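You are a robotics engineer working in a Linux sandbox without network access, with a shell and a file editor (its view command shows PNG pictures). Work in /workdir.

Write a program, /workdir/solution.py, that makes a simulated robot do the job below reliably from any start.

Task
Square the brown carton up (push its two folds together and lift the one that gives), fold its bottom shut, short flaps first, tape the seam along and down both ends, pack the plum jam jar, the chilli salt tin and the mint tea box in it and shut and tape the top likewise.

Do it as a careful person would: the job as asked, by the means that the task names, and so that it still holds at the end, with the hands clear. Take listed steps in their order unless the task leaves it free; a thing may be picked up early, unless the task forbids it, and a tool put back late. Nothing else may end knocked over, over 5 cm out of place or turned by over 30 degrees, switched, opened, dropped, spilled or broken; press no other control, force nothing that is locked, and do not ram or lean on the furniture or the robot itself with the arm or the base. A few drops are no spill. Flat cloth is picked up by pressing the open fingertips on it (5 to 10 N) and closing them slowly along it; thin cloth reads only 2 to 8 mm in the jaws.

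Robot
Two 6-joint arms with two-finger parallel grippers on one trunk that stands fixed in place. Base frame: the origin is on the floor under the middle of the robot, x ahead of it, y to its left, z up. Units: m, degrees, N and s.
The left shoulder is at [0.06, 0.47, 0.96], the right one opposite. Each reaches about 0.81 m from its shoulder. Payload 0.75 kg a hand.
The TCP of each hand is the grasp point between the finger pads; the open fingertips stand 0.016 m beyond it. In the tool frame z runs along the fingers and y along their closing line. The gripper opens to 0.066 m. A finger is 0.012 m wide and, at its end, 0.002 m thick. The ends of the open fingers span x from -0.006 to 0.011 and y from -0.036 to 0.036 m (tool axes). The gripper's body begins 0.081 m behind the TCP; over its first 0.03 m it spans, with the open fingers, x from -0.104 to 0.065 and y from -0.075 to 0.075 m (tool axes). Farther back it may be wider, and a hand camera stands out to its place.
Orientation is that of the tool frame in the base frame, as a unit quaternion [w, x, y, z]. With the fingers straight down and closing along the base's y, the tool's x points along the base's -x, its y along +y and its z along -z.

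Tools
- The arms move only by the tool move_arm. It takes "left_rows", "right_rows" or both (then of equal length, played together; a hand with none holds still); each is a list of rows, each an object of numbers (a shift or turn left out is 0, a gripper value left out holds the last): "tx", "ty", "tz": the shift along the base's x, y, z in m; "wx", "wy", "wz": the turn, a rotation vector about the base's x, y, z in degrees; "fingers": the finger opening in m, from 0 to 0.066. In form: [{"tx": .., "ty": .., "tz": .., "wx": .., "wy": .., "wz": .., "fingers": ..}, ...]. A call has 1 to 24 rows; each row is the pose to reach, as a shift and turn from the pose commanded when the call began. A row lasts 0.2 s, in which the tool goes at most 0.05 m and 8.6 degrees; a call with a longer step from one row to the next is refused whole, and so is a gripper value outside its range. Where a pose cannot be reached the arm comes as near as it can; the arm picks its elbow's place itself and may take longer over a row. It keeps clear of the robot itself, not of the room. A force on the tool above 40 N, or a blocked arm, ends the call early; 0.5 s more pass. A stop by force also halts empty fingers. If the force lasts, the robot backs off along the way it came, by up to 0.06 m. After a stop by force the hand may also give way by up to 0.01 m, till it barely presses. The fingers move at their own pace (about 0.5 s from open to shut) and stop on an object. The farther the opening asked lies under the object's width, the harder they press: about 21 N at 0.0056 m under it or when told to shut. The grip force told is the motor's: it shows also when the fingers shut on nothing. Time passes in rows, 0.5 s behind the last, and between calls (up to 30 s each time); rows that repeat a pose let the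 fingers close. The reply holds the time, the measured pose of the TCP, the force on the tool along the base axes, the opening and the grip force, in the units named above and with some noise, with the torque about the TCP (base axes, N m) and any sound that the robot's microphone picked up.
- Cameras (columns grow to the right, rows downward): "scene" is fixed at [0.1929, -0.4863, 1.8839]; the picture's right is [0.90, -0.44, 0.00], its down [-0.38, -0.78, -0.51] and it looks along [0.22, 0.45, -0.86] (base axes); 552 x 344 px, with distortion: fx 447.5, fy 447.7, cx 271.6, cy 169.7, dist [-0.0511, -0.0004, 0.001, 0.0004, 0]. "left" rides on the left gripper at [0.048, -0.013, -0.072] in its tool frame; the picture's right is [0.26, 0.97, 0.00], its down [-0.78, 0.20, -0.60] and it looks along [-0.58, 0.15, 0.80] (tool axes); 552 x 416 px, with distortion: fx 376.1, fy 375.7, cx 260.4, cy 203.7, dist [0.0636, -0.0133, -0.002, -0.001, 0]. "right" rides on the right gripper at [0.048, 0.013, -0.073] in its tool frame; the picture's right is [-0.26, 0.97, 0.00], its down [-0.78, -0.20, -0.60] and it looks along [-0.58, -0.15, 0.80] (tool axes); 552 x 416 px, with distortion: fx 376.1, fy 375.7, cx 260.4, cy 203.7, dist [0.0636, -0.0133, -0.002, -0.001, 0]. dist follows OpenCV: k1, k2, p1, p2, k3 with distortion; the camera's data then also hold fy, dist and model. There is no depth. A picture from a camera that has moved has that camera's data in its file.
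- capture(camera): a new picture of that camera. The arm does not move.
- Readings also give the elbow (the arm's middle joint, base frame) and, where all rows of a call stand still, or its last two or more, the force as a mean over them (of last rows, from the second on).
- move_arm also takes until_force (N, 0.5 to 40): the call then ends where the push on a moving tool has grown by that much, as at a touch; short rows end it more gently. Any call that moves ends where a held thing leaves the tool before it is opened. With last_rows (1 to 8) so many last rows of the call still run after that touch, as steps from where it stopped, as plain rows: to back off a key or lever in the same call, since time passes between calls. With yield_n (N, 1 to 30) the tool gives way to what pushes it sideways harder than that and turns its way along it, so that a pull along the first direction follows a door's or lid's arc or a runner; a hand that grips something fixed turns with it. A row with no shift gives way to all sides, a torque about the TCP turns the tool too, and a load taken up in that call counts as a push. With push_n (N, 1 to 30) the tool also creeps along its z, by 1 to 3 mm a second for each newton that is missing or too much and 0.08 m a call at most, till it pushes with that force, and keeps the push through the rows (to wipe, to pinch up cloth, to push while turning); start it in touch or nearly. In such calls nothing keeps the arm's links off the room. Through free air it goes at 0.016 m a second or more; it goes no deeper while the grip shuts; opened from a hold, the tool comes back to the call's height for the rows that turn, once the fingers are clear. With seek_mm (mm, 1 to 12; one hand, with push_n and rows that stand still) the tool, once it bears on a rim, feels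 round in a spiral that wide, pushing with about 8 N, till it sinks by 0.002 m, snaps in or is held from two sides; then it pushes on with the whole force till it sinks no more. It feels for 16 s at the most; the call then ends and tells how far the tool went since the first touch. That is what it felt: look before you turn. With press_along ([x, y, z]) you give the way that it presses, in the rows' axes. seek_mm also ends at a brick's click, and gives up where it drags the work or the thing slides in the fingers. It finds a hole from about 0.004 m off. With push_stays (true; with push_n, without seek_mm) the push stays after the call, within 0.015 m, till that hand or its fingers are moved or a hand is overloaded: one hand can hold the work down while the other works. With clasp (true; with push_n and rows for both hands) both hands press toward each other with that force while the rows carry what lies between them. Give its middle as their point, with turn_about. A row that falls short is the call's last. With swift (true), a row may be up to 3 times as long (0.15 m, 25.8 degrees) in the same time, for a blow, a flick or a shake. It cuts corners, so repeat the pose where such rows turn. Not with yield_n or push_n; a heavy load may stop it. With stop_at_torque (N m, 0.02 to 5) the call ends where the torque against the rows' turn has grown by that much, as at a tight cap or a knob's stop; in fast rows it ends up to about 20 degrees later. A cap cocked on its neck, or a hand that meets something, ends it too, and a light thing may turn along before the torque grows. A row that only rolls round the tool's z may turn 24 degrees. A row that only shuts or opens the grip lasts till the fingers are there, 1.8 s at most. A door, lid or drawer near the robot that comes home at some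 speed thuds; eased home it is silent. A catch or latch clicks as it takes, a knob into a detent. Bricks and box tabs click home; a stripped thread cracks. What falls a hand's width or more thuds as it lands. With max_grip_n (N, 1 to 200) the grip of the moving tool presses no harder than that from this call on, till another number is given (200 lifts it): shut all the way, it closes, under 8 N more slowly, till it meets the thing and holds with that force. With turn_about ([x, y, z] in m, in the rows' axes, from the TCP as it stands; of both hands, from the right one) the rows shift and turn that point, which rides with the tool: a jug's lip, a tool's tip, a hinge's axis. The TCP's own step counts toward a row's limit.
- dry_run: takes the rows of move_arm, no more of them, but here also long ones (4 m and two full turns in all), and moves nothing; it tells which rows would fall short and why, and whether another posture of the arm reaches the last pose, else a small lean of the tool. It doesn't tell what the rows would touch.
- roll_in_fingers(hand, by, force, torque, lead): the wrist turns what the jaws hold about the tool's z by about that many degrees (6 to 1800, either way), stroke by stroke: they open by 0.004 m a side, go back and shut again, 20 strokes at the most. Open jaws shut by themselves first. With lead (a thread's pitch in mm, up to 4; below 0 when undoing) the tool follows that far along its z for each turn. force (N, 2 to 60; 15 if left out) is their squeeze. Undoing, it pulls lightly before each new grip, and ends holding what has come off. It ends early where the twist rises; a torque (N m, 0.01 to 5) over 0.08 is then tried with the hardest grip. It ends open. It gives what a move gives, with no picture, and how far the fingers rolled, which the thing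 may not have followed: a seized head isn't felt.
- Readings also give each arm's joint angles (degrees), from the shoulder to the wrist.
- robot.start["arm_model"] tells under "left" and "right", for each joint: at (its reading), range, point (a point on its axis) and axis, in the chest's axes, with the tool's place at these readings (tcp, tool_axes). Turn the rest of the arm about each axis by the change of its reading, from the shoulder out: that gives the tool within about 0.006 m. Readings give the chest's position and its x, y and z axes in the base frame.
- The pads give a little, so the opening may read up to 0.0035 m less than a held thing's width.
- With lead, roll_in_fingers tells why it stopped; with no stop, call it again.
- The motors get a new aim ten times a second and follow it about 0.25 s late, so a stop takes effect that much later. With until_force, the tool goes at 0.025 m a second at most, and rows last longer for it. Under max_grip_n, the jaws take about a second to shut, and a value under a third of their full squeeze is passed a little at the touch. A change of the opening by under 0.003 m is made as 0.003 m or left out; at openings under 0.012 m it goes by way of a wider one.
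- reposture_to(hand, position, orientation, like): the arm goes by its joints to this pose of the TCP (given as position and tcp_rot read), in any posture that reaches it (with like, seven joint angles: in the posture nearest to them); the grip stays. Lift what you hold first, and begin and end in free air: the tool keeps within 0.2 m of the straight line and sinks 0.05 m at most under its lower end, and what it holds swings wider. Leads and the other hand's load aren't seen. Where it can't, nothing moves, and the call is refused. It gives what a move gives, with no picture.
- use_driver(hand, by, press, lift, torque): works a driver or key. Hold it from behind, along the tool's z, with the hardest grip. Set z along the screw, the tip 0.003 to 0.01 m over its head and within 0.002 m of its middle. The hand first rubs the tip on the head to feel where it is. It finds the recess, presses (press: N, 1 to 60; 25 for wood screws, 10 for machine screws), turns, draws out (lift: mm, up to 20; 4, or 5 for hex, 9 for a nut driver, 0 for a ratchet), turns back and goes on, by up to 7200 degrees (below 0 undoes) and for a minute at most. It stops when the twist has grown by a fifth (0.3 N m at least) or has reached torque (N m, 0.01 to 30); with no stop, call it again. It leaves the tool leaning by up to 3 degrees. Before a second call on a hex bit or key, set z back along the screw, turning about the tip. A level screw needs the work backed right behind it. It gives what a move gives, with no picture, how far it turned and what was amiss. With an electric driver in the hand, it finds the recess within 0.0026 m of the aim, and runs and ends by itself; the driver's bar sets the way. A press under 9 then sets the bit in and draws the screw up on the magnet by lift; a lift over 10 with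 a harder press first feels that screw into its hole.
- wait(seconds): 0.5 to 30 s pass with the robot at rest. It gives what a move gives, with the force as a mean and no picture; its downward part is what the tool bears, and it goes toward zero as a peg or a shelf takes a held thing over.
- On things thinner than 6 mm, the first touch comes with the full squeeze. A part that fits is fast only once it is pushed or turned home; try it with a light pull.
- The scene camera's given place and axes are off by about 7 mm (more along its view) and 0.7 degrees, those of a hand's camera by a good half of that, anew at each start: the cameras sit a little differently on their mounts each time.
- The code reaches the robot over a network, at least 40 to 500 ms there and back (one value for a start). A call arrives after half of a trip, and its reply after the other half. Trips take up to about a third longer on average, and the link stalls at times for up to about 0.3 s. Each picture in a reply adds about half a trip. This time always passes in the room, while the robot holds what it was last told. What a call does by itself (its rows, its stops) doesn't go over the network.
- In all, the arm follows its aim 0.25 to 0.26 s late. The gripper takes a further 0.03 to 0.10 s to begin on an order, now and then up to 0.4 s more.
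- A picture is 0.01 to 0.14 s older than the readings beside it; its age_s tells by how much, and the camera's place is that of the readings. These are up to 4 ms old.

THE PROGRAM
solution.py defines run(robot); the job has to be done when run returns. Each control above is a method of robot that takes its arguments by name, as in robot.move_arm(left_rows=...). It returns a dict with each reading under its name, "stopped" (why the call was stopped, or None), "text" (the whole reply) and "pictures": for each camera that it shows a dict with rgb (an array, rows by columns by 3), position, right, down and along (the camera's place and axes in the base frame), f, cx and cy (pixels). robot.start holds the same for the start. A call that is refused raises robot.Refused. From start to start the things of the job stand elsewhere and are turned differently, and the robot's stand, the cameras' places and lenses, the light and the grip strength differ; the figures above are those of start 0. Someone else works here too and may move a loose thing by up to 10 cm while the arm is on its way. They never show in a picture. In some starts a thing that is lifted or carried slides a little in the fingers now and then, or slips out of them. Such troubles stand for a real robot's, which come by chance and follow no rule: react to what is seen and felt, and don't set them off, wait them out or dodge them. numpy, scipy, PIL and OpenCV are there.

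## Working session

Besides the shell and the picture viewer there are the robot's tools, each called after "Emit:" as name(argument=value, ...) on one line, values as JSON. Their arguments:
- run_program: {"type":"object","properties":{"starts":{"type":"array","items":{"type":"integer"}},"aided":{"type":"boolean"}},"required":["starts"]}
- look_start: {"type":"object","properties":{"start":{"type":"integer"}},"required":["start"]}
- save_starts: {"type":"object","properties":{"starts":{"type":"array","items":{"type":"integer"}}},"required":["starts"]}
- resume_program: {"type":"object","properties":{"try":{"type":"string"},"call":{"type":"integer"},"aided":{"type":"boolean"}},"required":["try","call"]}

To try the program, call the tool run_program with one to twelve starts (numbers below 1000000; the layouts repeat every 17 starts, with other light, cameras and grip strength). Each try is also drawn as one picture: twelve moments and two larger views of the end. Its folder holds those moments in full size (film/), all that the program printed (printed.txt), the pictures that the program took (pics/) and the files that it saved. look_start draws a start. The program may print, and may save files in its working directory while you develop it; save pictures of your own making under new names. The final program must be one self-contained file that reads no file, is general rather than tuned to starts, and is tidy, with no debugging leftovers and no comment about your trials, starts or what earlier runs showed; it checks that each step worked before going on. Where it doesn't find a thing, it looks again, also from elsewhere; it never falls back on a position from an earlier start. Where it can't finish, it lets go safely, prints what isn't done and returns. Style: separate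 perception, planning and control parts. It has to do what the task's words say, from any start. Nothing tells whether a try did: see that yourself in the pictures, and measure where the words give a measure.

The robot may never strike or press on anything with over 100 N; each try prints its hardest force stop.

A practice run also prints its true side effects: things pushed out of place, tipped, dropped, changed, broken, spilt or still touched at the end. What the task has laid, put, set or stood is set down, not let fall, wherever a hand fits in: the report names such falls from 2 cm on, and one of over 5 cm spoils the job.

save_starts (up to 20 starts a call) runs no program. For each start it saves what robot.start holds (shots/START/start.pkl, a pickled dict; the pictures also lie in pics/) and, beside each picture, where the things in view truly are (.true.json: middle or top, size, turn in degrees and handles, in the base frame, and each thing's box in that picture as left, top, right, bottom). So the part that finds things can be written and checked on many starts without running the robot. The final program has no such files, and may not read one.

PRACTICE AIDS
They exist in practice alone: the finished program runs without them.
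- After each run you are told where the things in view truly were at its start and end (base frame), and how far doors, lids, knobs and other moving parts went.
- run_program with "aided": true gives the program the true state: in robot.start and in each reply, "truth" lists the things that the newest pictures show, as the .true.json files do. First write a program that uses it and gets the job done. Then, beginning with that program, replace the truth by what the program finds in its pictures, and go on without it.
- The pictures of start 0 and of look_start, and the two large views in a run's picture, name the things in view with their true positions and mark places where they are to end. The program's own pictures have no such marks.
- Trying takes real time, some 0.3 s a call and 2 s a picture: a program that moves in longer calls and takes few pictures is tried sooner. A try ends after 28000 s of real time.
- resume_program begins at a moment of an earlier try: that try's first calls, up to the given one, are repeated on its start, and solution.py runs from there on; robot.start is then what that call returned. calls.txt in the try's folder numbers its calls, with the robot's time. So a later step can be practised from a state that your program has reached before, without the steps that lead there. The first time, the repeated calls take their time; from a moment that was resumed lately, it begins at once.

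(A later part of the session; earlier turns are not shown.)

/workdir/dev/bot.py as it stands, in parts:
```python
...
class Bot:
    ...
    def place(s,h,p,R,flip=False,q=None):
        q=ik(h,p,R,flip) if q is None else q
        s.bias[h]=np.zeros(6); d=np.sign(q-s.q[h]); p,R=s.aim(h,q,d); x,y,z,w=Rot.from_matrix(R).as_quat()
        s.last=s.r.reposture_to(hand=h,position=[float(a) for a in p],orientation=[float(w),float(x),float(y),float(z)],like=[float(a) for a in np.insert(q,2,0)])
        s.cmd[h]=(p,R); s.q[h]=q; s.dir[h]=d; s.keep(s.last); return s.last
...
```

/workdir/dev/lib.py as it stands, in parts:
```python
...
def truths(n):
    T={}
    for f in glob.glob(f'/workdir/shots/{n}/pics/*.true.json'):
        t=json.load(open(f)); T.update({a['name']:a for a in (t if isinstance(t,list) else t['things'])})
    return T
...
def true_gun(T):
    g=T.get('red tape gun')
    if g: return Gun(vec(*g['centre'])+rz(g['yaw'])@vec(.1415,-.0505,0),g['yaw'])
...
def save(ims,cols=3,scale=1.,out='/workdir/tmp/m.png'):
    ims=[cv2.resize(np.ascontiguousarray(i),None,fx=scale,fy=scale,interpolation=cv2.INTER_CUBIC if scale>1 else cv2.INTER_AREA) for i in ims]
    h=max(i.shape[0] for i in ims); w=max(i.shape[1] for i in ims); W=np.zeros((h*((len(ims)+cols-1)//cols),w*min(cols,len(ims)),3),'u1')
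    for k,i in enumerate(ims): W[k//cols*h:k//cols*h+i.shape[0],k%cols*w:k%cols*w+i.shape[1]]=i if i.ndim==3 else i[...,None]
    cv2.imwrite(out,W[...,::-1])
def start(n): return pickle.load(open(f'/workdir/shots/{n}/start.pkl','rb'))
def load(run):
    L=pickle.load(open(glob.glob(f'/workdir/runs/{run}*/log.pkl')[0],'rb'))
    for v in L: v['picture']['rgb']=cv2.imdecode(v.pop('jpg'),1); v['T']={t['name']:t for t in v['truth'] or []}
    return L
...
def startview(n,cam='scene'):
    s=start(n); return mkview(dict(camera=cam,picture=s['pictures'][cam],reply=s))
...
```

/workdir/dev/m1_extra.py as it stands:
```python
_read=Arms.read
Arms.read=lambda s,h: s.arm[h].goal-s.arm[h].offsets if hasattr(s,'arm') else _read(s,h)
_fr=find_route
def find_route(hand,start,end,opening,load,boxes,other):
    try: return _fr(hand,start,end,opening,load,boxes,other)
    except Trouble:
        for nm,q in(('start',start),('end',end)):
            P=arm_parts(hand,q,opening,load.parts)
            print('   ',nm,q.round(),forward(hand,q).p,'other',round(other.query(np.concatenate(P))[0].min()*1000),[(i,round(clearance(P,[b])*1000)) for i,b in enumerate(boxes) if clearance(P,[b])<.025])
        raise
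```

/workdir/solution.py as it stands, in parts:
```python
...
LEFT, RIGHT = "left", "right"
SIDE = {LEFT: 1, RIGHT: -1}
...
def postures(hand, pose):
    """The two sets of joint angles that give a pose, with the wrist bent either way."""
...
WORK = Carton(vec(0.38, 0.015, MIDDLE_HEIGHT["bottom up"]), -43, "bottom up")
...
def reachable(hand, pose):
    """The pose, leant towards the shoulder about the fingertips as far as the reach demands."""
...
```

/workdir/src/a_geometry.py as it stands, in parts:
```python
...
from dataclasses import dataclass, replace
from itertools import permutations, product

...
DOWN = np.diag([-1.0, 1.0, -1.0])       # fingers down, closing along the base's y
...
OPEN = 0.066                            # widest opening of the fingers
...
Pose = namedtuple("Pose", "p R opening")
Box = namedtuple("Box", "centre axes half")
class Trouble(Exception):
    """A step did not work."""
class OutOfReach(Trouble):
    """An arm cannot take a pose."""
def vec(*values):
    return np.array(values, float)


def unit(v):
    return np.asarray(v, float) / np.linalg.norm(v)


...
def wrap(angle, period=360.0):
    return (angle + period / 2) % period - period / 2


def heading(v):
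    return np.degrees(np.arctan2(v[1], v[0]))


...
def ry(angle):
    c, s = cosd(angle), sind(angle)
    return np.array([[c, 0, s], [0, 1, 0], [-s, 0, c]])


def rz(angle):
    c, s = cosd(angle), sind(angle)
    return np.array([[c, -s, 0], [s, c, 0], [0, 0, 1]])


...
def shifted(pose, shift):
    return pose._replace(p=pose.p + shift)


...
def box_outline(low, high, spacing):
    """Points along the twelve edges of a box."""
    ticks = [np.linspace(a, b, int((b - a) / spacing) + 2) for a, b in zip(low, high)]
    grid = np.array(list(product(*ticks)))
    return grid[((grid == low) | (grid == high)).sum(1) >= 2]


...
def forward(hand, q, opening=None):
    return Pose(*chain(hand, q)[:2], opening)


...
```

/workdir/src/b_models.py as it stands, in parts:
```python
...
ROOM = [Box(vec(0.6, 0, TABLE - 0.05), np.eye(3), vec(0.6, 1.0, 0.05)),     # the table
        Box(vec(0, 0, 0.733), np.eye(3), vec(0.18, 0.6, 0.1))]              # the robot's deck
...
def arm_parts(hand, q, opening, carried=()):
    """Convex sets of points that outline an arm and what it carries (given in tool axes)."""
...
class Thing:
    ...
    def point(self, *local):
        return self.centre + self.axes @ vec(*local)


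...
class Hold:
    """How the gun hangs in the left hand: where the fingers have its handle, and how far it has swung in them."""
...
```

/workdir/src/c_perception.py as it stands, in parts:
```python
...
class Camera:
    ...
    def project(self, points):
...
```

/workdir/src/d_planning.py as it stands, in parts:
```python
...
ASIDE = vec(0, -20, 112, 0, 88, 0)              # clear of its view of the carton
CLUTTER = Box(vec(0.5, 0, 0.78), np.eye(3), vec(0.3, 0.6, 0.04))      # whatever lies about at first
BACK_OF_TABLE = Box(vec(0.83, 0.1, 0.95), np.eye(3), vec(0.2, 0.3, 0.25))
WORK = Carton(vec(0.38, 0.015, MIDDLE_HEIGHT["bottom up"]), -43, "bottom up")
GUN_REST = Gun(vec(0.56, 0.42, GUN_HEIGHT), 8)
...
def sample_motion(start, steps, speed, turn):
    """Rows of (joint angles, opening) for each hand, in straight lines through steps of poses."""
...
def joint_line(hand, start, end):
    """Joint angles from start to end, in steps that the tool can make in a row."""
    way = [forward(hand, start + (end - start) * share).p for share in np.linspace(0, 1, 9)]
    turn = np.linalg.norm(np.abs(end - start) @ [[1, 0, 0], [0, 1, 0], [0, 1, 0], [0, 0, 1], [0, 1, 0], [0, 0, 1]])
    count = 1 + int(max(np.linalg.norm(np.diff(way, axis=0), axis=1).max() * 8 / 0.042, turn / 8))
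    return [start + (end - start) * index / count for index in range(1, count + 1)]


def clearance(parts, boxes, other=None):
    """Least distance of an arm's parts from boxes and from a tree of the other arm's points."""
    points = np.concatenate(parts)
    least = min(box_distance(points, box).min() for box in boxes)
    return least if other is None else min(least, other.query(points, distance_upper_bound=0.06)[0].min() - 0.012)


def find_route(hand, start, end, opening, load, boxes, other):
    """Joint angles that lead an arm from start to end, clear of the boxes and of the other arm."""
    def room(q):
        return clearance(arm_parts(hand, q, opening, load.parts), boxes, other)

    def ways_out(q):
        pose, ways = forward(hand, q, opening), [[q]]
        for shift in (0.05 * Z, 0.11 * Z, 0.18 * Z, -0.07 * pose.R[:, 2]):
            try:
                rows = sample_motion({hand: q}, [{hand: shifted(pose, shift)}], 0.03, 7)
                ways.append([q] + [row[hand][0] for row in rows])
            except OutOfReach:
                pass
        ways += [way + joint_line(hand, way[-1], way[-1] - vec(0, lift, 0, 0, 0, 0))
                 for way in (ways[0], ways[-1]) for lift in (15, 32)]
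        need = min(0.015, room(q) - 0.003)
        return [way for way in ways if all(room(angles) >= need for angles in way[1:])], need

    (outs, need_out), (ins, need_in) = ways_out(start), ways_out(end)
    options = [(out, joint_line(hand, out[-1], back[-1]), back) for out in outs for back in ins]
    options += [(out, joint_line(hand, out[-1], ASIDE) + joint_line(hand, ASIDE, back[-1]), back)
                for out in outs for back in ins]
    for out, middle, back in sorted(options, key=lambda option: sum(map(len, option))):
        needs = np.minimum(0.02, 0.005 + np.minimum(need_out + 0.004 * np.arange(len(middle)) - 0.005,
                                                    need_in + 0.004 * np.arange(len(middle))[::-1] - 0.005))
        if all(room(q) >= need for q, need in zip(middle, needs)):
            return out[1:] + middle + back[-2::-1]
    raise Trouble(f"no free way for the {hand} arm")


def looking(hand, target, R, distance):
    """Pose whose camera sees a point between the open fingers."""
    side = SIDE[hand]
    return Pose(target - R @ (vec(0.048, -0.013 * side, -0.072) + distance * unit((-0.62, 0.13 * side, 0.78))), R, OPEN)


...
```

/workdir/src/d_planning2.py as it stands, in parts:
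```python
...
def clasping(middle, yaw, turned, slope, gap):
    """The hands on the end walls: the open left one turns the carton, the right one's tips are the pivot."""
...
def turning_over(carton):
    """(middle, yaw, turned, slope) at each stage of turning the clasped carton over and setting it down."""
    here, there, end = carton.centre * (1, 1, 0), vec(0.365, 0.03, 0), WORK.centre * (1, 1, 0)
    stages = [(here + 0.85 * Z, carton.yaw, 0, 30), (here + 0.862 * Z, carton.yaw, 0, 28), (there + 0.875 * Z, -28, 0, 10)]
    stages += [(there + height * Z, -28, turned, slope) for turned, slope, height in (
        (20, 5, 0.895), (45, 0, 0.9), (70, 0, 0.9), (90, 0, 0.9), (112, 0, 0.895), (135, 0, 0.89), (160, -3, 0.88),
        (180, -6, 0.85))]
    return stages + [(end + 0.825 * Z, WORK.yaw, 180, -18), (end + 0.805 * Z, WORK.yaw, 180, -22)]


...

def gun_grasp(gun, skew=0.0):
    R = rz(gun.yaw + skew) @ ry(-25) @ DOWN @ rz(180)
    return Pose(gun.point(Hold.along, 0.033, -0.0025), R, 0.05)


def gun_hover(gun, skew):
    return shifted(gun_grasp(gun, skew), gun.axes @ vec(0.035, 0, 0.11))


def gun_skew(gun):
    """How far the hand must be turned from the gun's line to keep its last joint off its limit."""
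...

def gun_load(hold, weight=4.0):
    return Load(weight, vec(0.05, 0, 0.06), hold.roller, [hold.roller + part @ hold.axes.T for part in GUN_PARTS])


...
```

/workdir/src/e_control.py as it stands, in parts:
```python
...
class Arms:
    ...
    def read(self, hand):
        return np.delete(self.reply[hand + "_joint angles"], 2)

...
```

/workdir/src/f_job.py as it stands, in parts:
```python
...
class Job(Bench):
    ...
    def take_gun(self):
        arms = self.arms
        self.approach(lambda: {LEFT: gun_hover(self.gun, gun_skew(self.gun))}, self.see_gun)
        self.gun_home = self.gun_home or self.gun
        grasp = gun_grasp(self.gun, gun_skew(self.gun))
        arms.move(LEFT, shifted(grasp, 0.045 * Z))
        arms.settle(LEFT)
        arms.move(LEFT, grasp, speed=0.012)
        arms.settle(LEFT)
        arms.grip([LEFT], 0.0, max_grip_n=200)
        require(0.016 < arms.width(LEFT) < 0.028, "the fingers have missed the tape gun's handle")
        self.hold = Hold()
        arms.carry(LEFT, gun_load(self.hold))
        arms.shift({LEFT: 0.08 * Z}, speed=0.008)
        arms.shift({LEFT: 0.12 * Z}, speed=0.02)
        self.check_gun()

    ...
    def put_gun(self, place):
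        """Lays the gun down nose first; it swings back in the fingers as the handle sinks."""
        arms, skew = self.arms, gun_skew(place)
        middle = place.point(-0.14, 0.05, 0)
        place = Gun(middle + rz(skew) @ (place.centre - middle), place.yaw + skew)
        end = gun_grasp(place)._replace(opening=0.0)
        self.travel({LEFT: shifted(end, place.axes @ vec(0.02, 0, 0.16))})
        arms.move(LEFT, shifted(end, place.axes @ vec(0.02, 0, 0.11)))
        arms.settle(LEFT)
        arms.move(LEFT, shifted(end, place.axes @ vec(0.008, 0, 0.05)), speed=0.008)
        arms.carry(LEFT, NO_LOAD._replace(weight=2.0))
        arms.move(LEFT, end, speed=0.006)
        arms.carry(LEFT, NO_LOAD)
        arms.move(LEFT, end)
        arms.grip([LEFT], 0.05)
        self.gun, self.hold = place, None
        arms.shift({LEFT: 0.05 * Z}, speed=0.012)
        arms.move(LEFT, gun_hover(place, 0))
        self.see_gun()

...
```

```bash
cd /workdir; python - <<'EOF'
import re
p='src/d_planning.py'; s=open(p).read()
a=s.index('def find_route'); b=s.index('def looking')
s=s[:a]+'''def find_route(hand, start, end, opening, load, boxes, other):
    """Joint angles that lead an arm from start to end, clear of the boxes and of the other arm."""
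    @cache
    def room(*q):
        return clearance(arm_parts(hand, q, opening, load.parts), boxes, other)

    def ways_out(q):
        pose, ways = forward(hand, q, opening), [[q]]
        for shift in (0.05 * Z, 0.11 * Z, 0.18 * Z, vec(-0.045, 0, 0.09), -0.07 * pose.R[:, 2]):
            try:
                rows = sample_motion({hand: q}, [{hand: shifted(pose, shift)}], 0.03, 7)
                ways.append([q] + [row[hand][0] for row in rows])
            except OutOfReach:
                pass
        ways += [way + joint_line(hand, way[-1], way[-1] - vec(0, lift, 0, 0, 0, 0))
                 for way in (ways[0], ways[-1]) for lift in (15, 32)]
        need = min(0.015, room(*q) - 0.003)
        return [way for way in ways if all(room(*angles) >= need for angles in way[1:])], need

    (outs, need_out), (ins, need_in) = ways_out(start), ways_out(end)
    options = [(out, joint_line(hand, out[-1], back[-1]), back) for out in outs for back in ins]
    options += [(out, joint_line(hand, out[-1], ASIDE) + joint_line(hand, ASIDE, back[-1]), back)
                for out in outs for back in ins]
    options.sort(key=lambda option: sum(map(len, option)))
    for wanted, (out, middle, back) in product((0.02, 0.011), options):
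        growth = 0.004 * np.arange(len(middle))
        needs = np.minimum(wanted, np.minimum(need_out + growth, need_in + growth[::-1]))
        if all(room(*q) >= need for q, need in zip(middle, needs)):
            return out[1:] + middle + back[-2::-1]
    raise Trouble(f"no free way for the {hand} arm")


'''+s[b:]
open(p,'w').write(s)
p='src/a_geometry.py'; s=open(p).read()
s=s.replace("from itertools","from functools import cache\nfrom itertools"); open(p,'w').write(s)
EOF
python --version; python dev/m1.py 9 0 7
```

```text
Python 3.13.15
9 FAIL turning it over OutOfReach('a joint of the left arm would meet its limit') ['turn_over:487', 'follow:135', 'sample_motion:42']
9 t [4, 62, 90, 207] calls 109 cpu 9 {'feel_table:deckl': 5, 'square_up:deckl': 6, 'fold_short_bottom/t:backl': 12, 'take_gun/t:cartonr': -2, 'take_gun:cartonr': -2, 'tape_near_end:hands': 1, 'tape_seam:hands': 6, 'tape_far_end:backl': -72, 'turn_over/t:backl': -21, 'turn_over:backl': -15}
0 FAIL turning it over OutOfReach('a joint of the left arm would meet its limit') ['turn_over:487', 'follow:135', 'sample_motion:42']
0 t [5, 65, 92, 212] calls 111 cpu 8 {'feel_table:deckl': 6, 'feel_table:thingsr': 12, 'pin:thingsr': 12, 'square_up:deckl': 6, 'fold_short_bottom/t:backl': 12, 'take_gun/t:cartonr': -2, 'take_gun:cartonr': -2, 'take_gun:backl': -32, 'tape_near_end/t:backl': -19, 'tape_near_end:hands': 1, 'tape_seam:hands': 6, 'tape_far_end:backl': -72, 'turn_over/t:backl': -21, 'turn_over:backl': -15}
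7 FAIL turning it over OutOfReach('a joint of the left arm would meet its limit') ['turn_over:487', 'follow:135', 'sample_motion:42']
7 t [5, 77, 105, 220] calls 115 cpu 9 {'lay_out:backl': 2, 'feel_table:deckl': 6, 'square_up:deckl': 6, 'fold_short_bottom/t:backl': 12, 'take_gun/t:cartonr': -2, 'take_gun:cartonr': -2, 'take_gun:deckl': -31, 'tape_near_end:hands': 1, 'tape_seam:hands': 6, 'tape_far_end:backl': -72, 'turn_over/t:backl': -21, 'turn_over:backl': -15}
```

```bash
cd /workdir; cat > tmp/dbg.py <<'EOF'
exec(open('/workdir/dev/lib.py').read())
for n in range(17):
    T=truths(n); g=true_gun(T); l=T.get('leaflet'); print(n,'gun',g.centre,round(g.yaw),'| leaflet',l and {k:v for k,v in l.items() if k not in('name','box')})
print(list(T))
save([start(n)['pictures']['scene']['rgb'] for n in (7,0)],2,1.5)
EOF
python tmp/dbg.py
```

```text
0 gun [0.647 0.35  0.769] 0 | leaflet None
1 gun [0.652 0.337 0.769] 12 | leaflet None
2 gun [0.625 0.41  0.769] 19 | leaflet NoneTraceback (most recent call last):
  File "/workdir/tmp/dbg.py", line 3, in <module>
    T=truths(n); g=true_gun(T); l=T.get('leaflet'); print(n,'gun',g.centre,round(g.yaw),'| leaflet',l and {k:v for k,v in l.items() if k not in('name','box')})
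                                                                  ^^^^^^^^
AttributeError: 'NoneType' object has no attribute 'centre'
```

```bash
cd /workdir; cat > tmp/dbg.py <<'EOF'
exec(open('/workdir/dev/lib.py').read())
for n in range(17):
    T=truths(n); g=true_gun(T); l=T.get('leaflet'); print(n,'gun',g and (g.centre,round(g.yaw)),'| leaflet',l and {k:v for k,v in l.items() if k not in('name','box')})
print([k for k in T if 'carton' not in k])
save([start(n)['pictures']['scene']['rgb'] for n in (7,0)],2,1.5)
EOF
python tmp/dbg.py; grep -h -i -o "leaflet[^;]*" runs/*/report* runs/*/*.txt 2>/dev/null | sort | uniq -c | sort -rn | head -5; ls runs/061*
```

```text
0 gun (array([0.647, 0.35 , 0.769]), 0) | leaflet None
1 gun (array([0.652, 0.337, 0.769]), 12) | leaflet None
2 gun (array([0.625, 0.41 , 0.769]), 19) | leaflet None
3 gun None | leaflet None
4 gun None | leaflet None
5 gun (array([0.564, 0.361, 0.769]), -8) | leaflet None
6 gun None | leaflet None
7 gun (array([0.481, 0.384, 0.769]), 23) | leaflet None
8 gun (array([0.559, 0.34 , 0.769]), -22) | leaflet None
9 gun (array([0.598, 0.299, 0.769]), 0) | leaflet None
10 gun (array([0.594, 0.268, 0.769]), -3) | leaflet None
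11 gun None | leaflet None
12 gun None | leaflet None
13 gun None | leaflet None
14 gun (array([0.663, 0.359, 0.769]), 12) | leaflet None
15 gun (array([0.509, 0.236, 0.769]), -2) | leaflet {'centre': [0.721, 0.009, 0.873], 'size': [0.42, 0.193, 0.265], 'yaw': -96.0, 'tilt': 0, 'foot_top_z': [0.74, 1.005]}
16 gun None | leaflet None
['plum jam jar', 'chilli salt tin', 'mint tea box', 'pantry tray']
      1 leaflet']
      1 leaflet', 'centre': [0.855, 0.1, 0.873], 'size': [0.42, 0.193, 0.265], 'yaw': -90.0, 'tilt': 0, 'foot_top_z': [0.74, 1.005]}, {'name': 'brown carton left bottom flap', 'centre': [0.382, 0.15, 0.748], 'handles': [[0.352, 0.126, 0.749]], 'moves': 'turns', 'axis': [0.0, -1.0, 0.03], 'pivot': [0.42, 0.15, 0.748], 'now': 0.0, 'shut_open': [90.0, 0.0]}]
calls.txt
film
film.png
log.pkl
pics
printed.txt
solution.py
```

View /workdir/tmp/m.png

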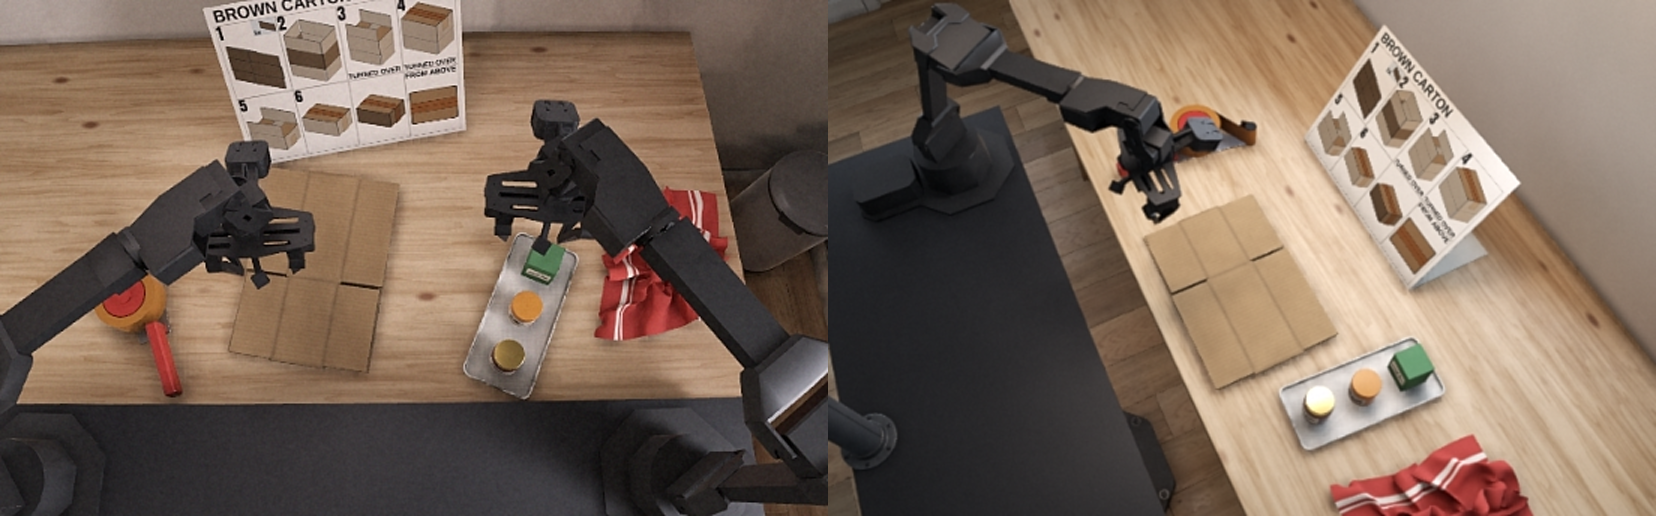

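```bash
cd /workdir; cat > tmp/dbg2.py <<'EOF'
exec(open('/workdir/dev/lib.py').read())
import cv2
ims=[]
for n in range(17):
    w=startview(n); im=w.rgb.copy()
    for box,col in ((ROOM[1],(0,255,0)),(BACK_OF_TABLE,(255,0,0))):
        pts=box_outline(box.centre-box.half,box.centre+box.half,.01); pts=pts[np.abs(pts[:,2]-(0.833 if box is ROOM[1] else .7))<.002]
        if box is not ROOM[1]: pts[:,2]=.74
        for u in w.camera.project(pts): cv2.circle(im,tuple(np.round(u).astype(int)),1,col,-1)
    ims.append(im)
save(ims,4,.8,'/workdir/tmp/m2.png')
EOF
python tmp/dbg2.py
```

```text
(no output)
```

View /workdir/tmp/m2.png

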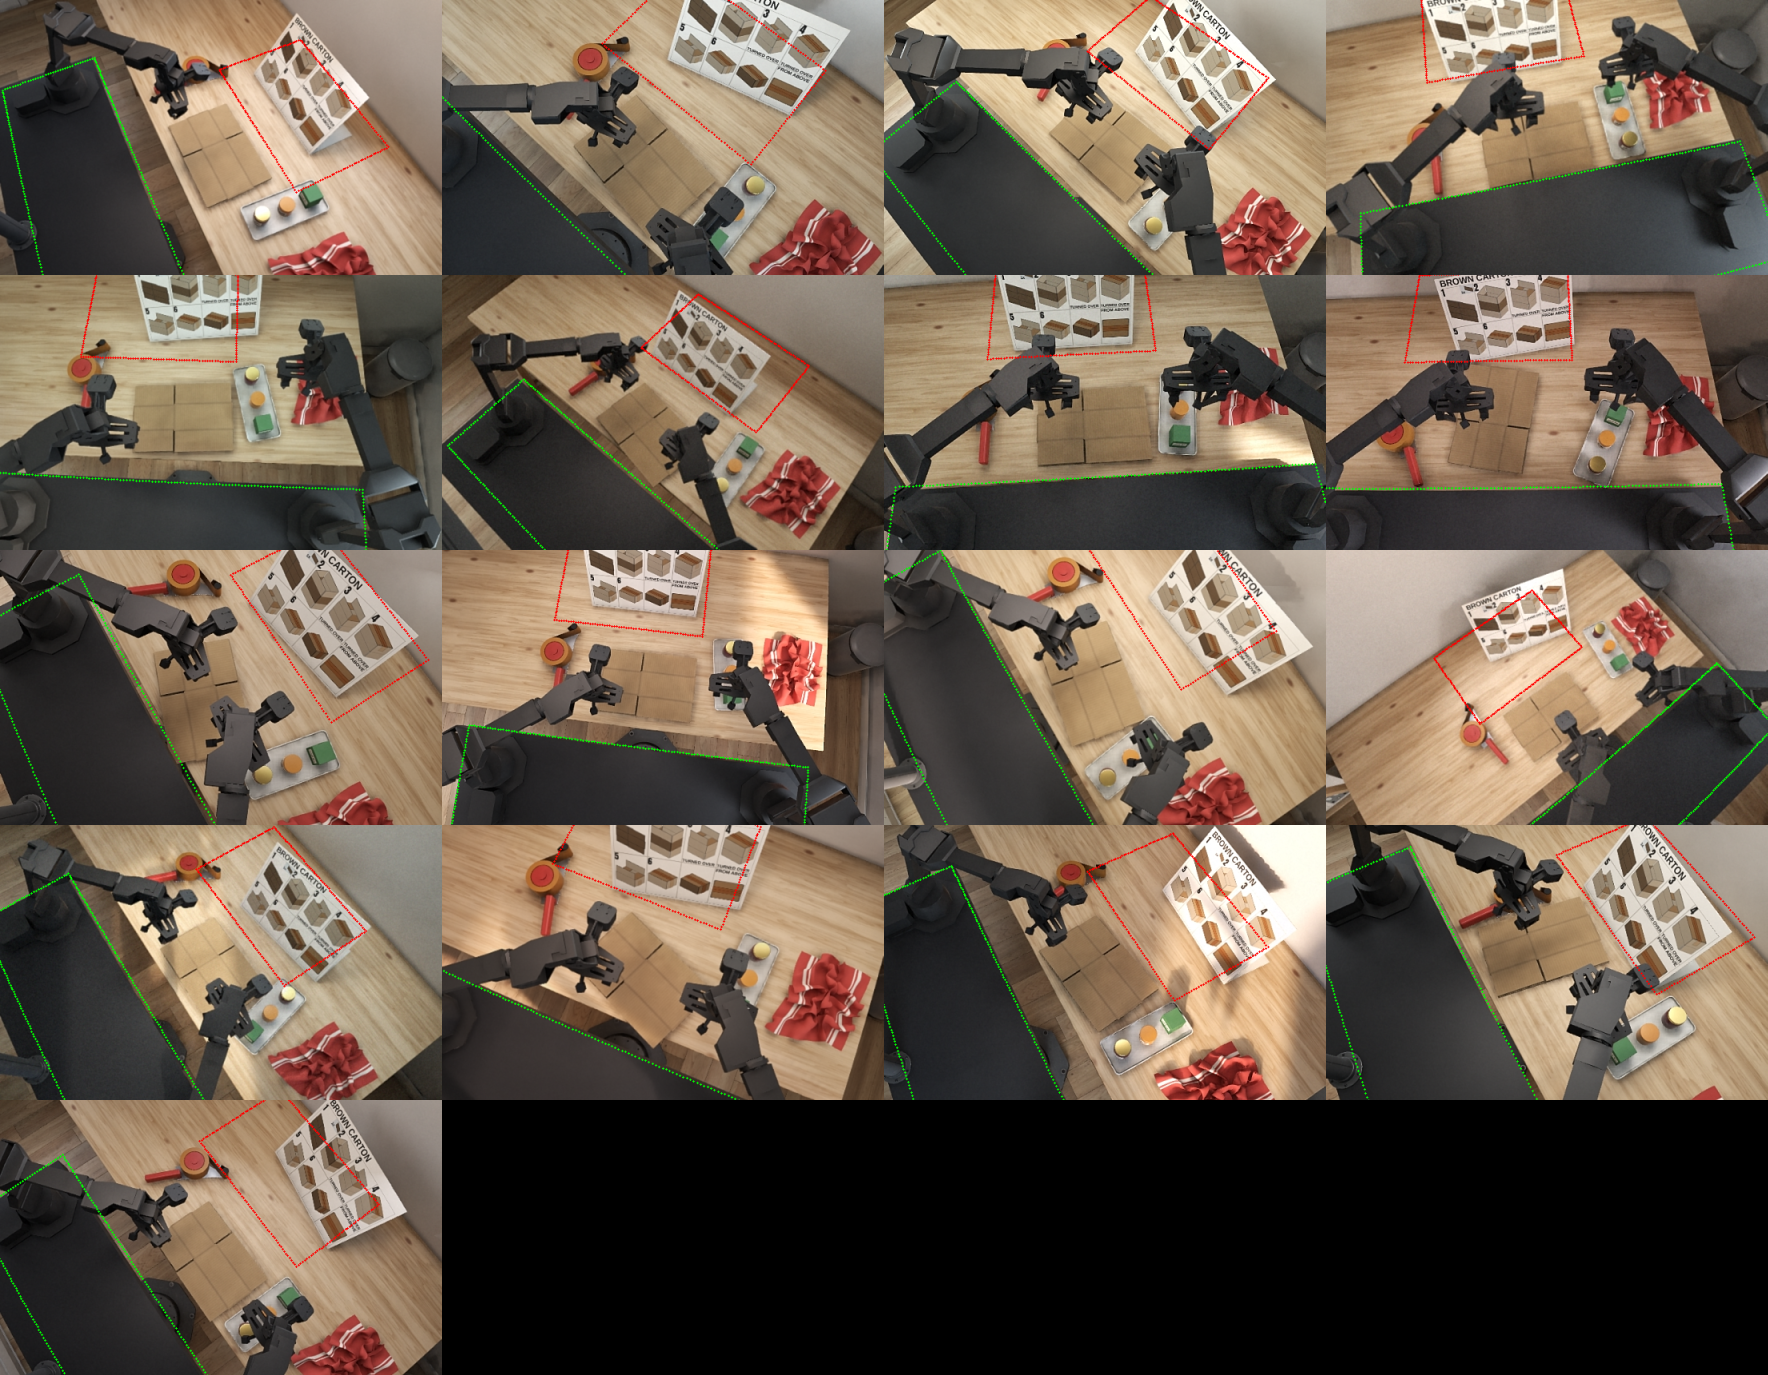

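```bash
cd /workdir; sed -n '/^@guarded/,$p' runs/052*/solution.py; cat runs/052*/printed.txt | head -60; cat > tmp/dbg.py <<'EOF'
exec(open('/workdir/dev/lib.py').read())
st=turning_over(WORK)
for s in st:
    P=clasping(*s,.001)
    print(s[1:], *[postures(h,reachable(h,P[h]))[h==RIGHT].round() for h in SIDE], postures(LEFT,reachable(LEFT,P[LEFT]))[1].round()[3:])
EOF
python tmp/dbg.py
```

```text
@guarded
def run(robot,S):
    b=S['b']=Bot(robot,DQ9,'045_start9'); b.f={L:.066,R:.066}
    c=V(.3715,.031,.864); A=Rz(-45); shut=dict(lb=90,rb=90,fb=90,bb=90); pv=(48,-20,270)
    b.obst=panels(c,A@Ry(90),fl=shut)+things(b)
    def tell(t): b.cap(); T=cpose(b); print(t,[(np.round(b.tipp(h),3),int((A.T@b.force(h))[1]),T.get(h+' wall')) for h in SIDE],b.carton()[-32:],b.q[L].round())
    F=lambda A,n=6:{h:-n*SIDE[h]*A[:,1] for h in SIDE}
    c=c-.014*Z
    o=over(c+.13*Z,A,0,30,.03,pv); b.place(L,*o[L][:2]); b.place(R,*o[R][:2],True)
    run2(b,[o,over(c,A,0,30,.016,pv)]); b.settle(L,R)
    run2(b,[over(c,A,0,30,.001,pv)],speed=.006,F=F(A)); b.obst=things(b); c=V(.355,.04,.85)
    run2(b,[over(c,A,0,30,.001,pv)],speed=.006,F=F(A)); tell('moved')
    Q=flipseq(c,pv,y1=-28,cm=V(.365,.03,0),ce=V(.372,.04,0))[2:]
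    for k,(o,s) in enumerate(Q):
        run2(b,[o],speed=.01,turn=5,F=F(s[1]) if s[4]<.002 else {})
        if k in (1,5,9,10,11,14): tell(str(s[2:4]))
        if k==1 and type(robot).__name__!='Mock' and b.truth['brown carton']['centre'][2]<.872: return
    print(cpose(b),flaps(b,'top'))
moved [(array([0.438, 0.122, 0.85 ]), 8, [0.426, 0.122, 0.865]), (array([ 0.277, -0.039,  0.851]), -9, [0.282, -0.036, 0.864])] ] yaw -132.0 tilt 90 wall [87.5] [23. 55. 60. 54. 95. 58.]
(0, 10) [(array([0.434, 0.12 , 0.873]), 8, [0.425, 0.122, 0.889]), (array([ 0.275, -0.039,  0.874]), -5, [0.28, -0.036, 0.887])] ] yaw -132.0 tilt 90 wall [87.5] [ 21.  62.  55.  70. 106.  58.]
(90, 0) [(array([0.419, 0.128, 0.899]), 4, [0.405, 0.13, 0.888]), (array([ 0.312, -0.069,  0.899]), -5, [0.306, -0.059, 0.898])] 6] yaw -118.0 tilt 3 wall [87.5] [ 18.  50.  85.  83.  97. -45.]
(180, -6) [(array([0.419, 0.129, 0.849]), 6, [0.428, 0.118, 0.834]), (array([ 0.314, -0.069,  0.849]), -5, [0.321, -0.067, 0.834])] ] yaw -120.0 tilt 90 wall [87.5] [  19.   53.   83.   79.   92. -137.]
(180, -10) [(array([0.444, 0.126, 0.825]), 2, [0.453, 0.114, 0.809]), (array([ 0.301, -0.046,  0.825]), -8, [0.309, -0.044, 0.81])] ] yaw -132.0 tilt 90 wall [87.5] [  19.   66.   57.   70.  101. -127.]
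(180, -12) [(array([0.445, 0.126, 0.807]), 4, [0.453, 0.113, 0.792]), (array([ 0.301, -0.045,  0.807]), -6, [0.309, -0.044, 0.792])] ] yaw -133.0 tilt 90 wall [87.5] [  19.   68.   56.   68.  100. -128.]
(180, -30) [(array([0.464, 0.15 , 0.937]), -1, [0.453, 0.113, 0.79]), (array([ 0.279, -0.073,  0.939]), 0, [0.308, -0.044, 0.79])] ] yaw -133.0 tilt 90 wall [87.5] [  18.   48.   56.   55.  101. -113.]
{'inside': None, 'left top flap': [0.453, 0.113, 0.872], 'right top flap': [0.309, -0.044, 0.872], 'left wall': [0.453, 0.113, 0.79], 'right wall': [0.308, -0.044, 0.79], 'back top flap': [0.322, 0.084, 0.876], 'front top flap': [0.439, -0.015, 0.876], 'left bottom flap': [0.428, 0.084, 0.746], 'right bottom flap': [0.333, -0.015, 0.746], 'back wall': [0.322, 0.084, 0.79], 'back bottom flap': [0.35, 0.058, 0.742], 'front bottom flap': [0.411, 0.011, 0.742]} b:0 f:1 l:0 r:-0
(-43, 0, 30) [24. 61. 48. 56. 96. 64.] [ 73.  19. 120. 100. -32.  -4.] [-124.  -96. -116.]
(-43, 0, 28) [24. 60. 48. 57. 97. 65.] [ 73.  17. 120. 103. -32.  -8.] [-123.  -97. -115.]
(-28, 0, 10) [19. 48. 85. 76. 90. 46.] [ 66.  12. 124.  93. -17. -14.] [-104.  -90. -134.]
(-28, 20, 5) [18. 47. 87. 81. 92. 25.] [ 66.   9. 123. 105. -18. -27.] [ -99.  -92. -155.]
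(-28, 45, 0) [18. 50. 85. 83. 97.  0.] [ 66.   8. 123. 108. -18. -30.] [ -97.  -97. -180.]
(-28, 70, 0) [ 18.  50.  85.  83.  97. -25.] [ 66.   8. 123. 108. -18. -30.] [-97. -97. 155.]
(-28, 90, 0) [ 18.  50.  85.  83.  97. -45.] [ 66.   8. 123. 108. -18. -30.] [-97. -97. 135.]
(-28, 112, 0) [ 18.  50.  84.  83.  97. -67.] [ 66.   9. 123. 105. -18. -27.] [-97. -97. 113.]
(-28, 135, 0) [ 18.  51.  84.  83.  97. -90.] [ 66.  10. 123. 102. -18. -24.] [-97. -97.  90.]
(-28, 160, -3) [  18.   51.   83.   81.   96. -115.] [ 66.  11. 124.  96. -17. -18.] [-99. -96.  65.]
(-28, 180, -6) [  19.   53.   83.   79.   92. -137.] [ 66.  16. 125.  78. -18.   1.] [-101.  -92.   43.]
(-43, 180, -18) [  23.   70.   42.   65.  101. -118.] [ 73.  22. 120.  93. -31.   4.] [-115. -101.   62.]
(-43, 180, -22) [  23.   71.   43.   62.   98. -119.] [ 73.  26. 121.  88. -31.  10.] [-118.  -98.   61.]
```

```bash
cd /workdir; sed -n 485,489p src/f_job.py; cat > tmp/dbg.py <<'EOF'
exec(open('/workdir/dev/lib.py').read())
st=turning_over(WORK); m,y,t,s=st[-1]
for s in [(m,y,t,s,.012),(m+.065*Z,y,t,-25,.025),(m+.17*Z,y,t,-30,.05),(m+.17*Z,y,t,-30,.03)]:
    P=clasping(*s)
    print(s[1:], *[postures(h,reachable(h,P[h]))[h==RIGHT].round() for h in SIDE])
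EOF
python tmp/dbg.py
```

```text
                               lower=SHUT, play=(8, 8, 8, 8)))
            for stage in stages:
                arms.follow([clasping(*stage, 0.001)], speed=0.008, turn=5,
                            push=both(lambda hand: -6 * SIDE[hand] * rz(stage[1]) @ Y))
            middle, yaw, turned, slope = stages[-1]
(-43, 180, -22, 0.012) [  22.   72.   40.   62.  100. -118.] [ 73.  25. 123.  86. -32.  13.]
(-43, 180, -25, 0.025) [  21.   64.   41.   60.  102. -113.] [ 74.  13. 124. 104. -33.  -7.]
(-43, 180, -30, 0.05) [  19.   57.   32.   59.  109. -101.] [ 77.  -4. 121. 127. -43. -34.]
(-43, 180, -30, 0.03) [ 22.  57.  31.  59. 110. -99.] [ 75.  -1. 117. 127. -43. -36.]
```

```bash
cd /workdir; cat > tmp/dbg.py <<'EOF'
exec(open('/workdir/dev/lib.py').read())
print([j['range'] for j in start(0)['arm_model']['left']['joints']] if 'joints' in start(0)['arm_model']['left'] else start(0)['arm_model']['left'])
for y in (.015,.025,.035):
  for yaw in(-43,-38):
    for s in (-12,-16,-22):
        P=clasping(vec(.38,y,.805),yaw,180,s,.001); q=postures(LEFT,reachable(LEFT,P[LEFT]))[0]
        parts=arm_parts(LEFT,q,OPEN)
        print(y,yaw,s,q.round(),'table',[round(1000*clearance([p],ROOM[:1])) for p in parts],'back x',np.concatenate(parts)[:,0].max().round(3))
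EOF
python tmp/dbg.py
```

```text
{'at': [53.05, 22.44, 0.0, 64.4, 0.07, 94.39, 52.81], 'range': [[-175.0, 175.0], [-104.0, 70.0], [0.0, 0.0], [2.0, 178.0], [-175.0, 175.0], [-105.0, 126.0], [-175.0, 175.0]], 'point': [[0.06, 0.47, -0.0481], [0.06, 0.47, 0.0], [0.06, 0.47, 0.0], [0.1619, 0.3345, 0.2546], [0.282, 0.1749, 0.2656], [0.342, 0.0951, 0.2711], [0.3405, 0.0968, 0.1664]], 'axis': [[0.0, 0.0, -1.0], [0.7992, 0.6011, 0.0], [0.0, 0.0, 0.0], [0.7992, 0.6011, 0.0], [-0.6002, 0.7979, -0.0551], [0.7992, 0.6011, -0.0012], [0.0139, -0.0165, 0.9998]], 'slides': [False, False, False, False, False, False, False], 'tcp': [0.3393, 0.0984, 0.0714], 'tool_axes': [[-0.9999, 0.0034, 0.0132], [0.0036, 0.9999, 0.0164], [-0.0131, 0.0165, -0.9998]]}
0.015 -43 -12 [  22.   78.   35.   70.  104. -117.] table [51, 51, 65, 19, 152, 43, 60, 82, 190] back x 0.637
0.015 -43 -16 [  22.   75.   38.   67.  102. -118.] table [55, 55, 72, 26, 159, 51, 68, 97, 190] back x 0.636
0.015 -43 -22 [  23.   71.   43.   62.   98. -119.] table [59, 59, 82, 37, 168, 63, 81, 118, 190] back x 0.633
0.015 -38 -12 [  21.   69.   53.   71.   97. -125.] table [51, 51, 65, 19, 152, 43, 60, 84, 190] back x 0.616
0.015 -38 -16 [  22.   67.   55.   68.   95. -125.] table [55, 55, 72, 26, 159, 51, 68, 99, 191] back x 0.615
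0.015 -38 -22 [  22.   64.   57.   63.   91. -124.] table [59, 59, 82, 37, 168, 63, 81, 120, 191] back x 0.613
0.025 -43 -12 [  21.   76.   38.   70.  104. -119.] table [51, 51, 65, 19, 152, 43, 60, 83, 190] back x 0.637
0.025 -43 -16 [  22.   73.   41.   66.  102. -120.] table [55, 55, 72, 26, 159, 51, 68, 97, 190] back x 0.636
0.025 -43 -22 [  22.   69.   45.   61.   98. -121.] table [59, 59, 82, 37, 168, 63, 81, 118, 190] back x 0.633
0.025 -38 -12 [  20.   69.   55.   70.   98. -126.] table [51, 51, 65, 19, 152, 43, 60, 85, 190] back x 0.616
0.025 -38 -16 [  21.   66.   56.   67.   95. -126.] table [55, 55, 72, 26, 159, 51, 68, 99, 191] back x 0.615
0.025 -38 -22 [  21.   63.   59.   63.   92. -125.] table [59, 59, 82, 37, 168, 63, 81, 120, 191] back x 0.613
0.035 -43 -12 [  20.   75.   41.   69.  104. -121.] table [51, 51, 65, 19, 152, 43, 60, 83, 190] back x 0.637
0.035 -43 -16 [  21.   72.   44.   65.  102. -122.] table [55, 55, 72, 26, 159, 51, 68, 97, 190] back x 0.636
0.035 -43 -22 [  21.   68.   47.   61.   98. -122.] table [59, 59, 82, 37, 168, 63, 81, 119, 190] back x 0.633
0.035 -38 -12 [  19.   68.   56.   69.   98. -128.] table [51, 51, 65, 19, 152, 43, 60, 85, 191] back x 0.616
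0.035 -38 -16 [  20.   65.   58.   66.   96. -127.] table [55, 55, 72, 26, 159, 51, 68, 99, 191] back x 0.615
0.035 -38 -22 [  20.   62.   61.   62.   92. -127.] table [59, 59, 82, 37, 168, 63, 81, 121, 191] back x 0.613
```

```bash
cd /workdir; python - <<'EOF'
p='src/d_planning.py'; s=open(p).read()
s=s.replace('BACK_OF_TABLE = Box(vec(0.83, 0.1, 0.95), np.eye(3), vec(0.2, 0.3, 0.25))','LEAFLET = Box(vec(0.773, 0.03, 0.843), ry(25), vec(0.1, 0.26, 0.16))     # where it may stand, leaning back')
s=s.replace('BACK_OF_TABLE','LEAFLET').replace('-43, "bottom up"','-40, "bottom up"')
open(p,'w').write(s)
p='src/d_planning2.py'; s=open(p).read()
a=s.index('def gun_grasp'); b=s.index('def gun_load')
s=s[:a]+'''def gun_hover(grasp):
    return shifted(grasp, 0.11 * Z + 0.035 * unit(grasp.R[:, 0] * (1, 1, 0)))


def gun_grasp(gun):
    """The left hand round the gun's handle, askew as far as its last joint demands and leant as the deck allows."""
    for skew, lean in product(sorted(range(-24, 25, 2), key=abs), (25, 20, 15, 10, 5)):
        grasp = Pose(gun.point(Hold.along, 0.033, -0.0025), rz(gun.yaw + skew) @ ry(-lean) @ DOWN @ rz(180), 0.05)
        way = np.array([postures(LEFT, reachable(LEFT, pose))[0]
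                        for pose in (grasp, gun_hover(grasp), shifted(grasp, 0.2 * Z))])
        if (np.abs(way[:, 5]).max() < 168 and np.ptp(way[:, 5]) < 90
                and clearance(arm_parts(LEFT, way[0], grasp.opening), ROOM[1:]) > 0.012):
            return grasp
    raise OutOfReach("the left hand cannot take the tape gun")


'''+s[b:]
s=s.replace("(end + 0.825 * Z, WORK.yaw, 180, -18), (end + 0.805 * Z, WORK.yaw, 180, -22)","(end + 0.825 * Z, WORK.yaw, 180, -17), (end + 0.805 * Z, WORK.yaw, 180, -22)")
open(p,'w').write(s)
p='src/f_job.py'; s=open(p).read()
s=s.replace('BACK_OF_TABLE','LEAFLET')
s=s.replace("gun_hover(self.gun, gun_skew(self.gun))","gun_hover(gun_grasp(self.gun))").replace("gun_grasp(self.gun, gun_skew(self.gun))","gun_grasp(self.gun)")
s=s.replace('''        arms, skew = self.arms, gun_skew(place)
''','''        arms, skew = self.arms, wrap(heading(gun_grasp(place).R[:, 0]) - place.yaw)
''').replace("gun_hover(place, 0)","gun_hover(gun_grasp(place))")
open(p,'w').write(s)
EOF
sed -i 's/BACK_OF_TABLE/LEAFLET/' dev/m1.py; python dev/m1.py 9 0 7
```

```text
    start [58. 25. 73.  0. 82. 98.] [ 0.314 -0.064  0.966] other 4 []
    end [48. 31. 65. 10. 65. 84.] [ 0.419 -0.024  0.969] other 18 []
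9 FAIL spreading its top flaps Trouble('no free way for the right arm') ['spread_flaps:501', 'approach_carton:89', 'approach:75', 'travel:41', 'travel:188', 'find_route:5', 'find_route:92']
9 t [4, 62, 89, 206, 244] calls 120 cpu 10 {'feel_table:deckl': 5, 'square_up:deckl': 6, 'take_gun/t:cartonr': -2, 'take_gun:cartonr': -2, 'take_gun:backl': 10, 'tape_near_end:hands': 2, 'tape_seam:hands': 5, 'turn_over:jointl': 10, 'turn_over:deckr': 1}
    start [58. 25. 73.  0. 82. 98.] [ 0.314 -0.064  0.966] other 4 []
    end [48. 31. 65. 10. 65. 84.] [ 0.419 -0.024  0.969] other 18 []
0 FAIL spreading its top flaps Trouble('no free way for the right arm') ['spread_flaps:501', 'approach_carton:89', 'approach:75', 'travel:41', 'travel:188', 'find_route:5', 'find_route:92']
0 t [5, 64, 90, 208, 247] calls 121 cpu 9 {'feel_table:deckl': 6, 'feel_table:thingsr': 12, 'pin:thingsr': 12, 'square_up:deckl': 6, 'take_gun/t:cartonr': -2, 'take_gun:cartonr': -2, 'tape_near_end:hands': 2, 'tape_seam:hands': 5, 'turn_over:jointl': 10, 'turn_over:deckr': 1}
    start [58. 25. 73.  0. 82. 98.] [ 0.314 -0.064  0.966] other 4 []
    end [48. 31. 65. 10. 65. 84.] [ 0.419 -0.024  0.969] other 18 []
7 FAIL spreading its top flaps Trouble('no free way for the right arm') ['spread_flaps:501', 'approach_carton:89', 'approach:75', 'travel:41', 'travel:188', 'find_route:5', 'find_route:92']
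7 t [5, 76, 103, 219, 257] calls 126 cpu 11 {'feel_table:deckl': 6, 'square_up:deckl': 6, 'take_gun/t:cartonr': -2, 'take_gun:cartonr': -2, 'tape_near_end:hands': 2, 'tape_seam:hands': 5, 'turn_over:jointl': 10, 'turn_over:deckr': 1}
```

```bash
cd /workdir; cat > tmp/dbg.py <<'EOF'
exec(open('/workdir/dev/lib.py').read())
def show(m,y,t,s,g):
    P=clasping(m,y,t,s,g); q=postures(RIGHT,reachable(RIGHT,P[RIGHT]))[1]; parts=arm_parts(RIGHT,q,0)
    print(m,y,t,s,g,[round(1000*clearance([p],ROOM[1:])) for p in parts])
st=turning_over(WORK)
show(*st[0],.016)
for s in st: show(*s,.001)
m,y,t,s=st[-1]; show(m,y,t,s,.012); show(m+.065*Z,y,t,s,.025)
show(vec(.372,.04,.805),-45,180,-12,.012)
show(vec(.39,.02,.805),-40,180,-12,.012)
EOF
python tmp/dbg.py
```

```text
[0.38  0.015 0.85 ] -40 0 30 0.016 [81, 61, 34, 35, 135, 65, 69, 149, 113]
[0.38  0.015 0.85 ] -40 0 30 0.001 [89, 69, 41, 38, 141, 67, 72, 148, 113]
[0.38  0.015 0.862] -40 0 28 0.001 [96, 77, 50, 49, 150, 79, 83, 159, 113]
[0.365 0.03  0.875] -28 0 10 0.001 [110, 93, 75, 65, 176, 95, 101, 172, 115]
[0.365 0.03  0.895] -28 20 5 0.001 [125, 107, 90, 83, 191, 114, 120, 190, 117]
[0.365 0.03  0.9  ] -28 45 0 0.001 [129, 111, 94, 88, 195, 118, 124, 195, 117]
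[0.365 0.03  0.9  ] -28 70 0 0.001 [129, 111, 94, 88, 195, 118, 124, 195, 117]
[0.365 0.03  0.9  ] -28 90 0 0.001 [129, 111, 94, 88, 195, 118, 124, 195, 117]
[0.365 0.03  0.895] -28 112 0 0.001 [125, 107, 90, 83, 191, 114, 120, 190, 117]
[0.365 0.03  0.89 ] -28 135 0 0.001 [121, 104, 86, 79, 188, 109, 115, 186, 116]
[0.365 0.03  0.88 ] -28 160 -3 0.001 [113, 97, 78, 69, 180, 99, 106, 176, 116]
[0.365 0.03  0.85 ] -28 180 -6 0.001 [93, 78, 59, 43, 159, 72, 79, 149, 113]
[0.38  0.015 0.825] -40 180 -17 0.001 [72, 52, 25, 18, 124, 45, 49, 125, 111]
[0.38  0.015 0.805] -40 180 -22 0.001 [60, 43, 18, 5, 110, 30, 33, 106, 109]
[0.38  0.015 0.805] -40 180 -22 0.012 [54, 36, 10, 1, 105, 24, 28, 107, 110]
[0.38  0.015 0.87 ] -40 180 -22 0.025 [92, 71, 49, 55, 147, 83, 88, 167, 115]
[0.372 0.04  0.805] -45 180 -12 0.012 [41, 20, -5, -9, 87, 18, 23, 105, 108]
[0.39  0.02  0.805] -40 180 -12 0.012 [62, 46, 20, 7, 112, 32, 35, 106, 109]
```

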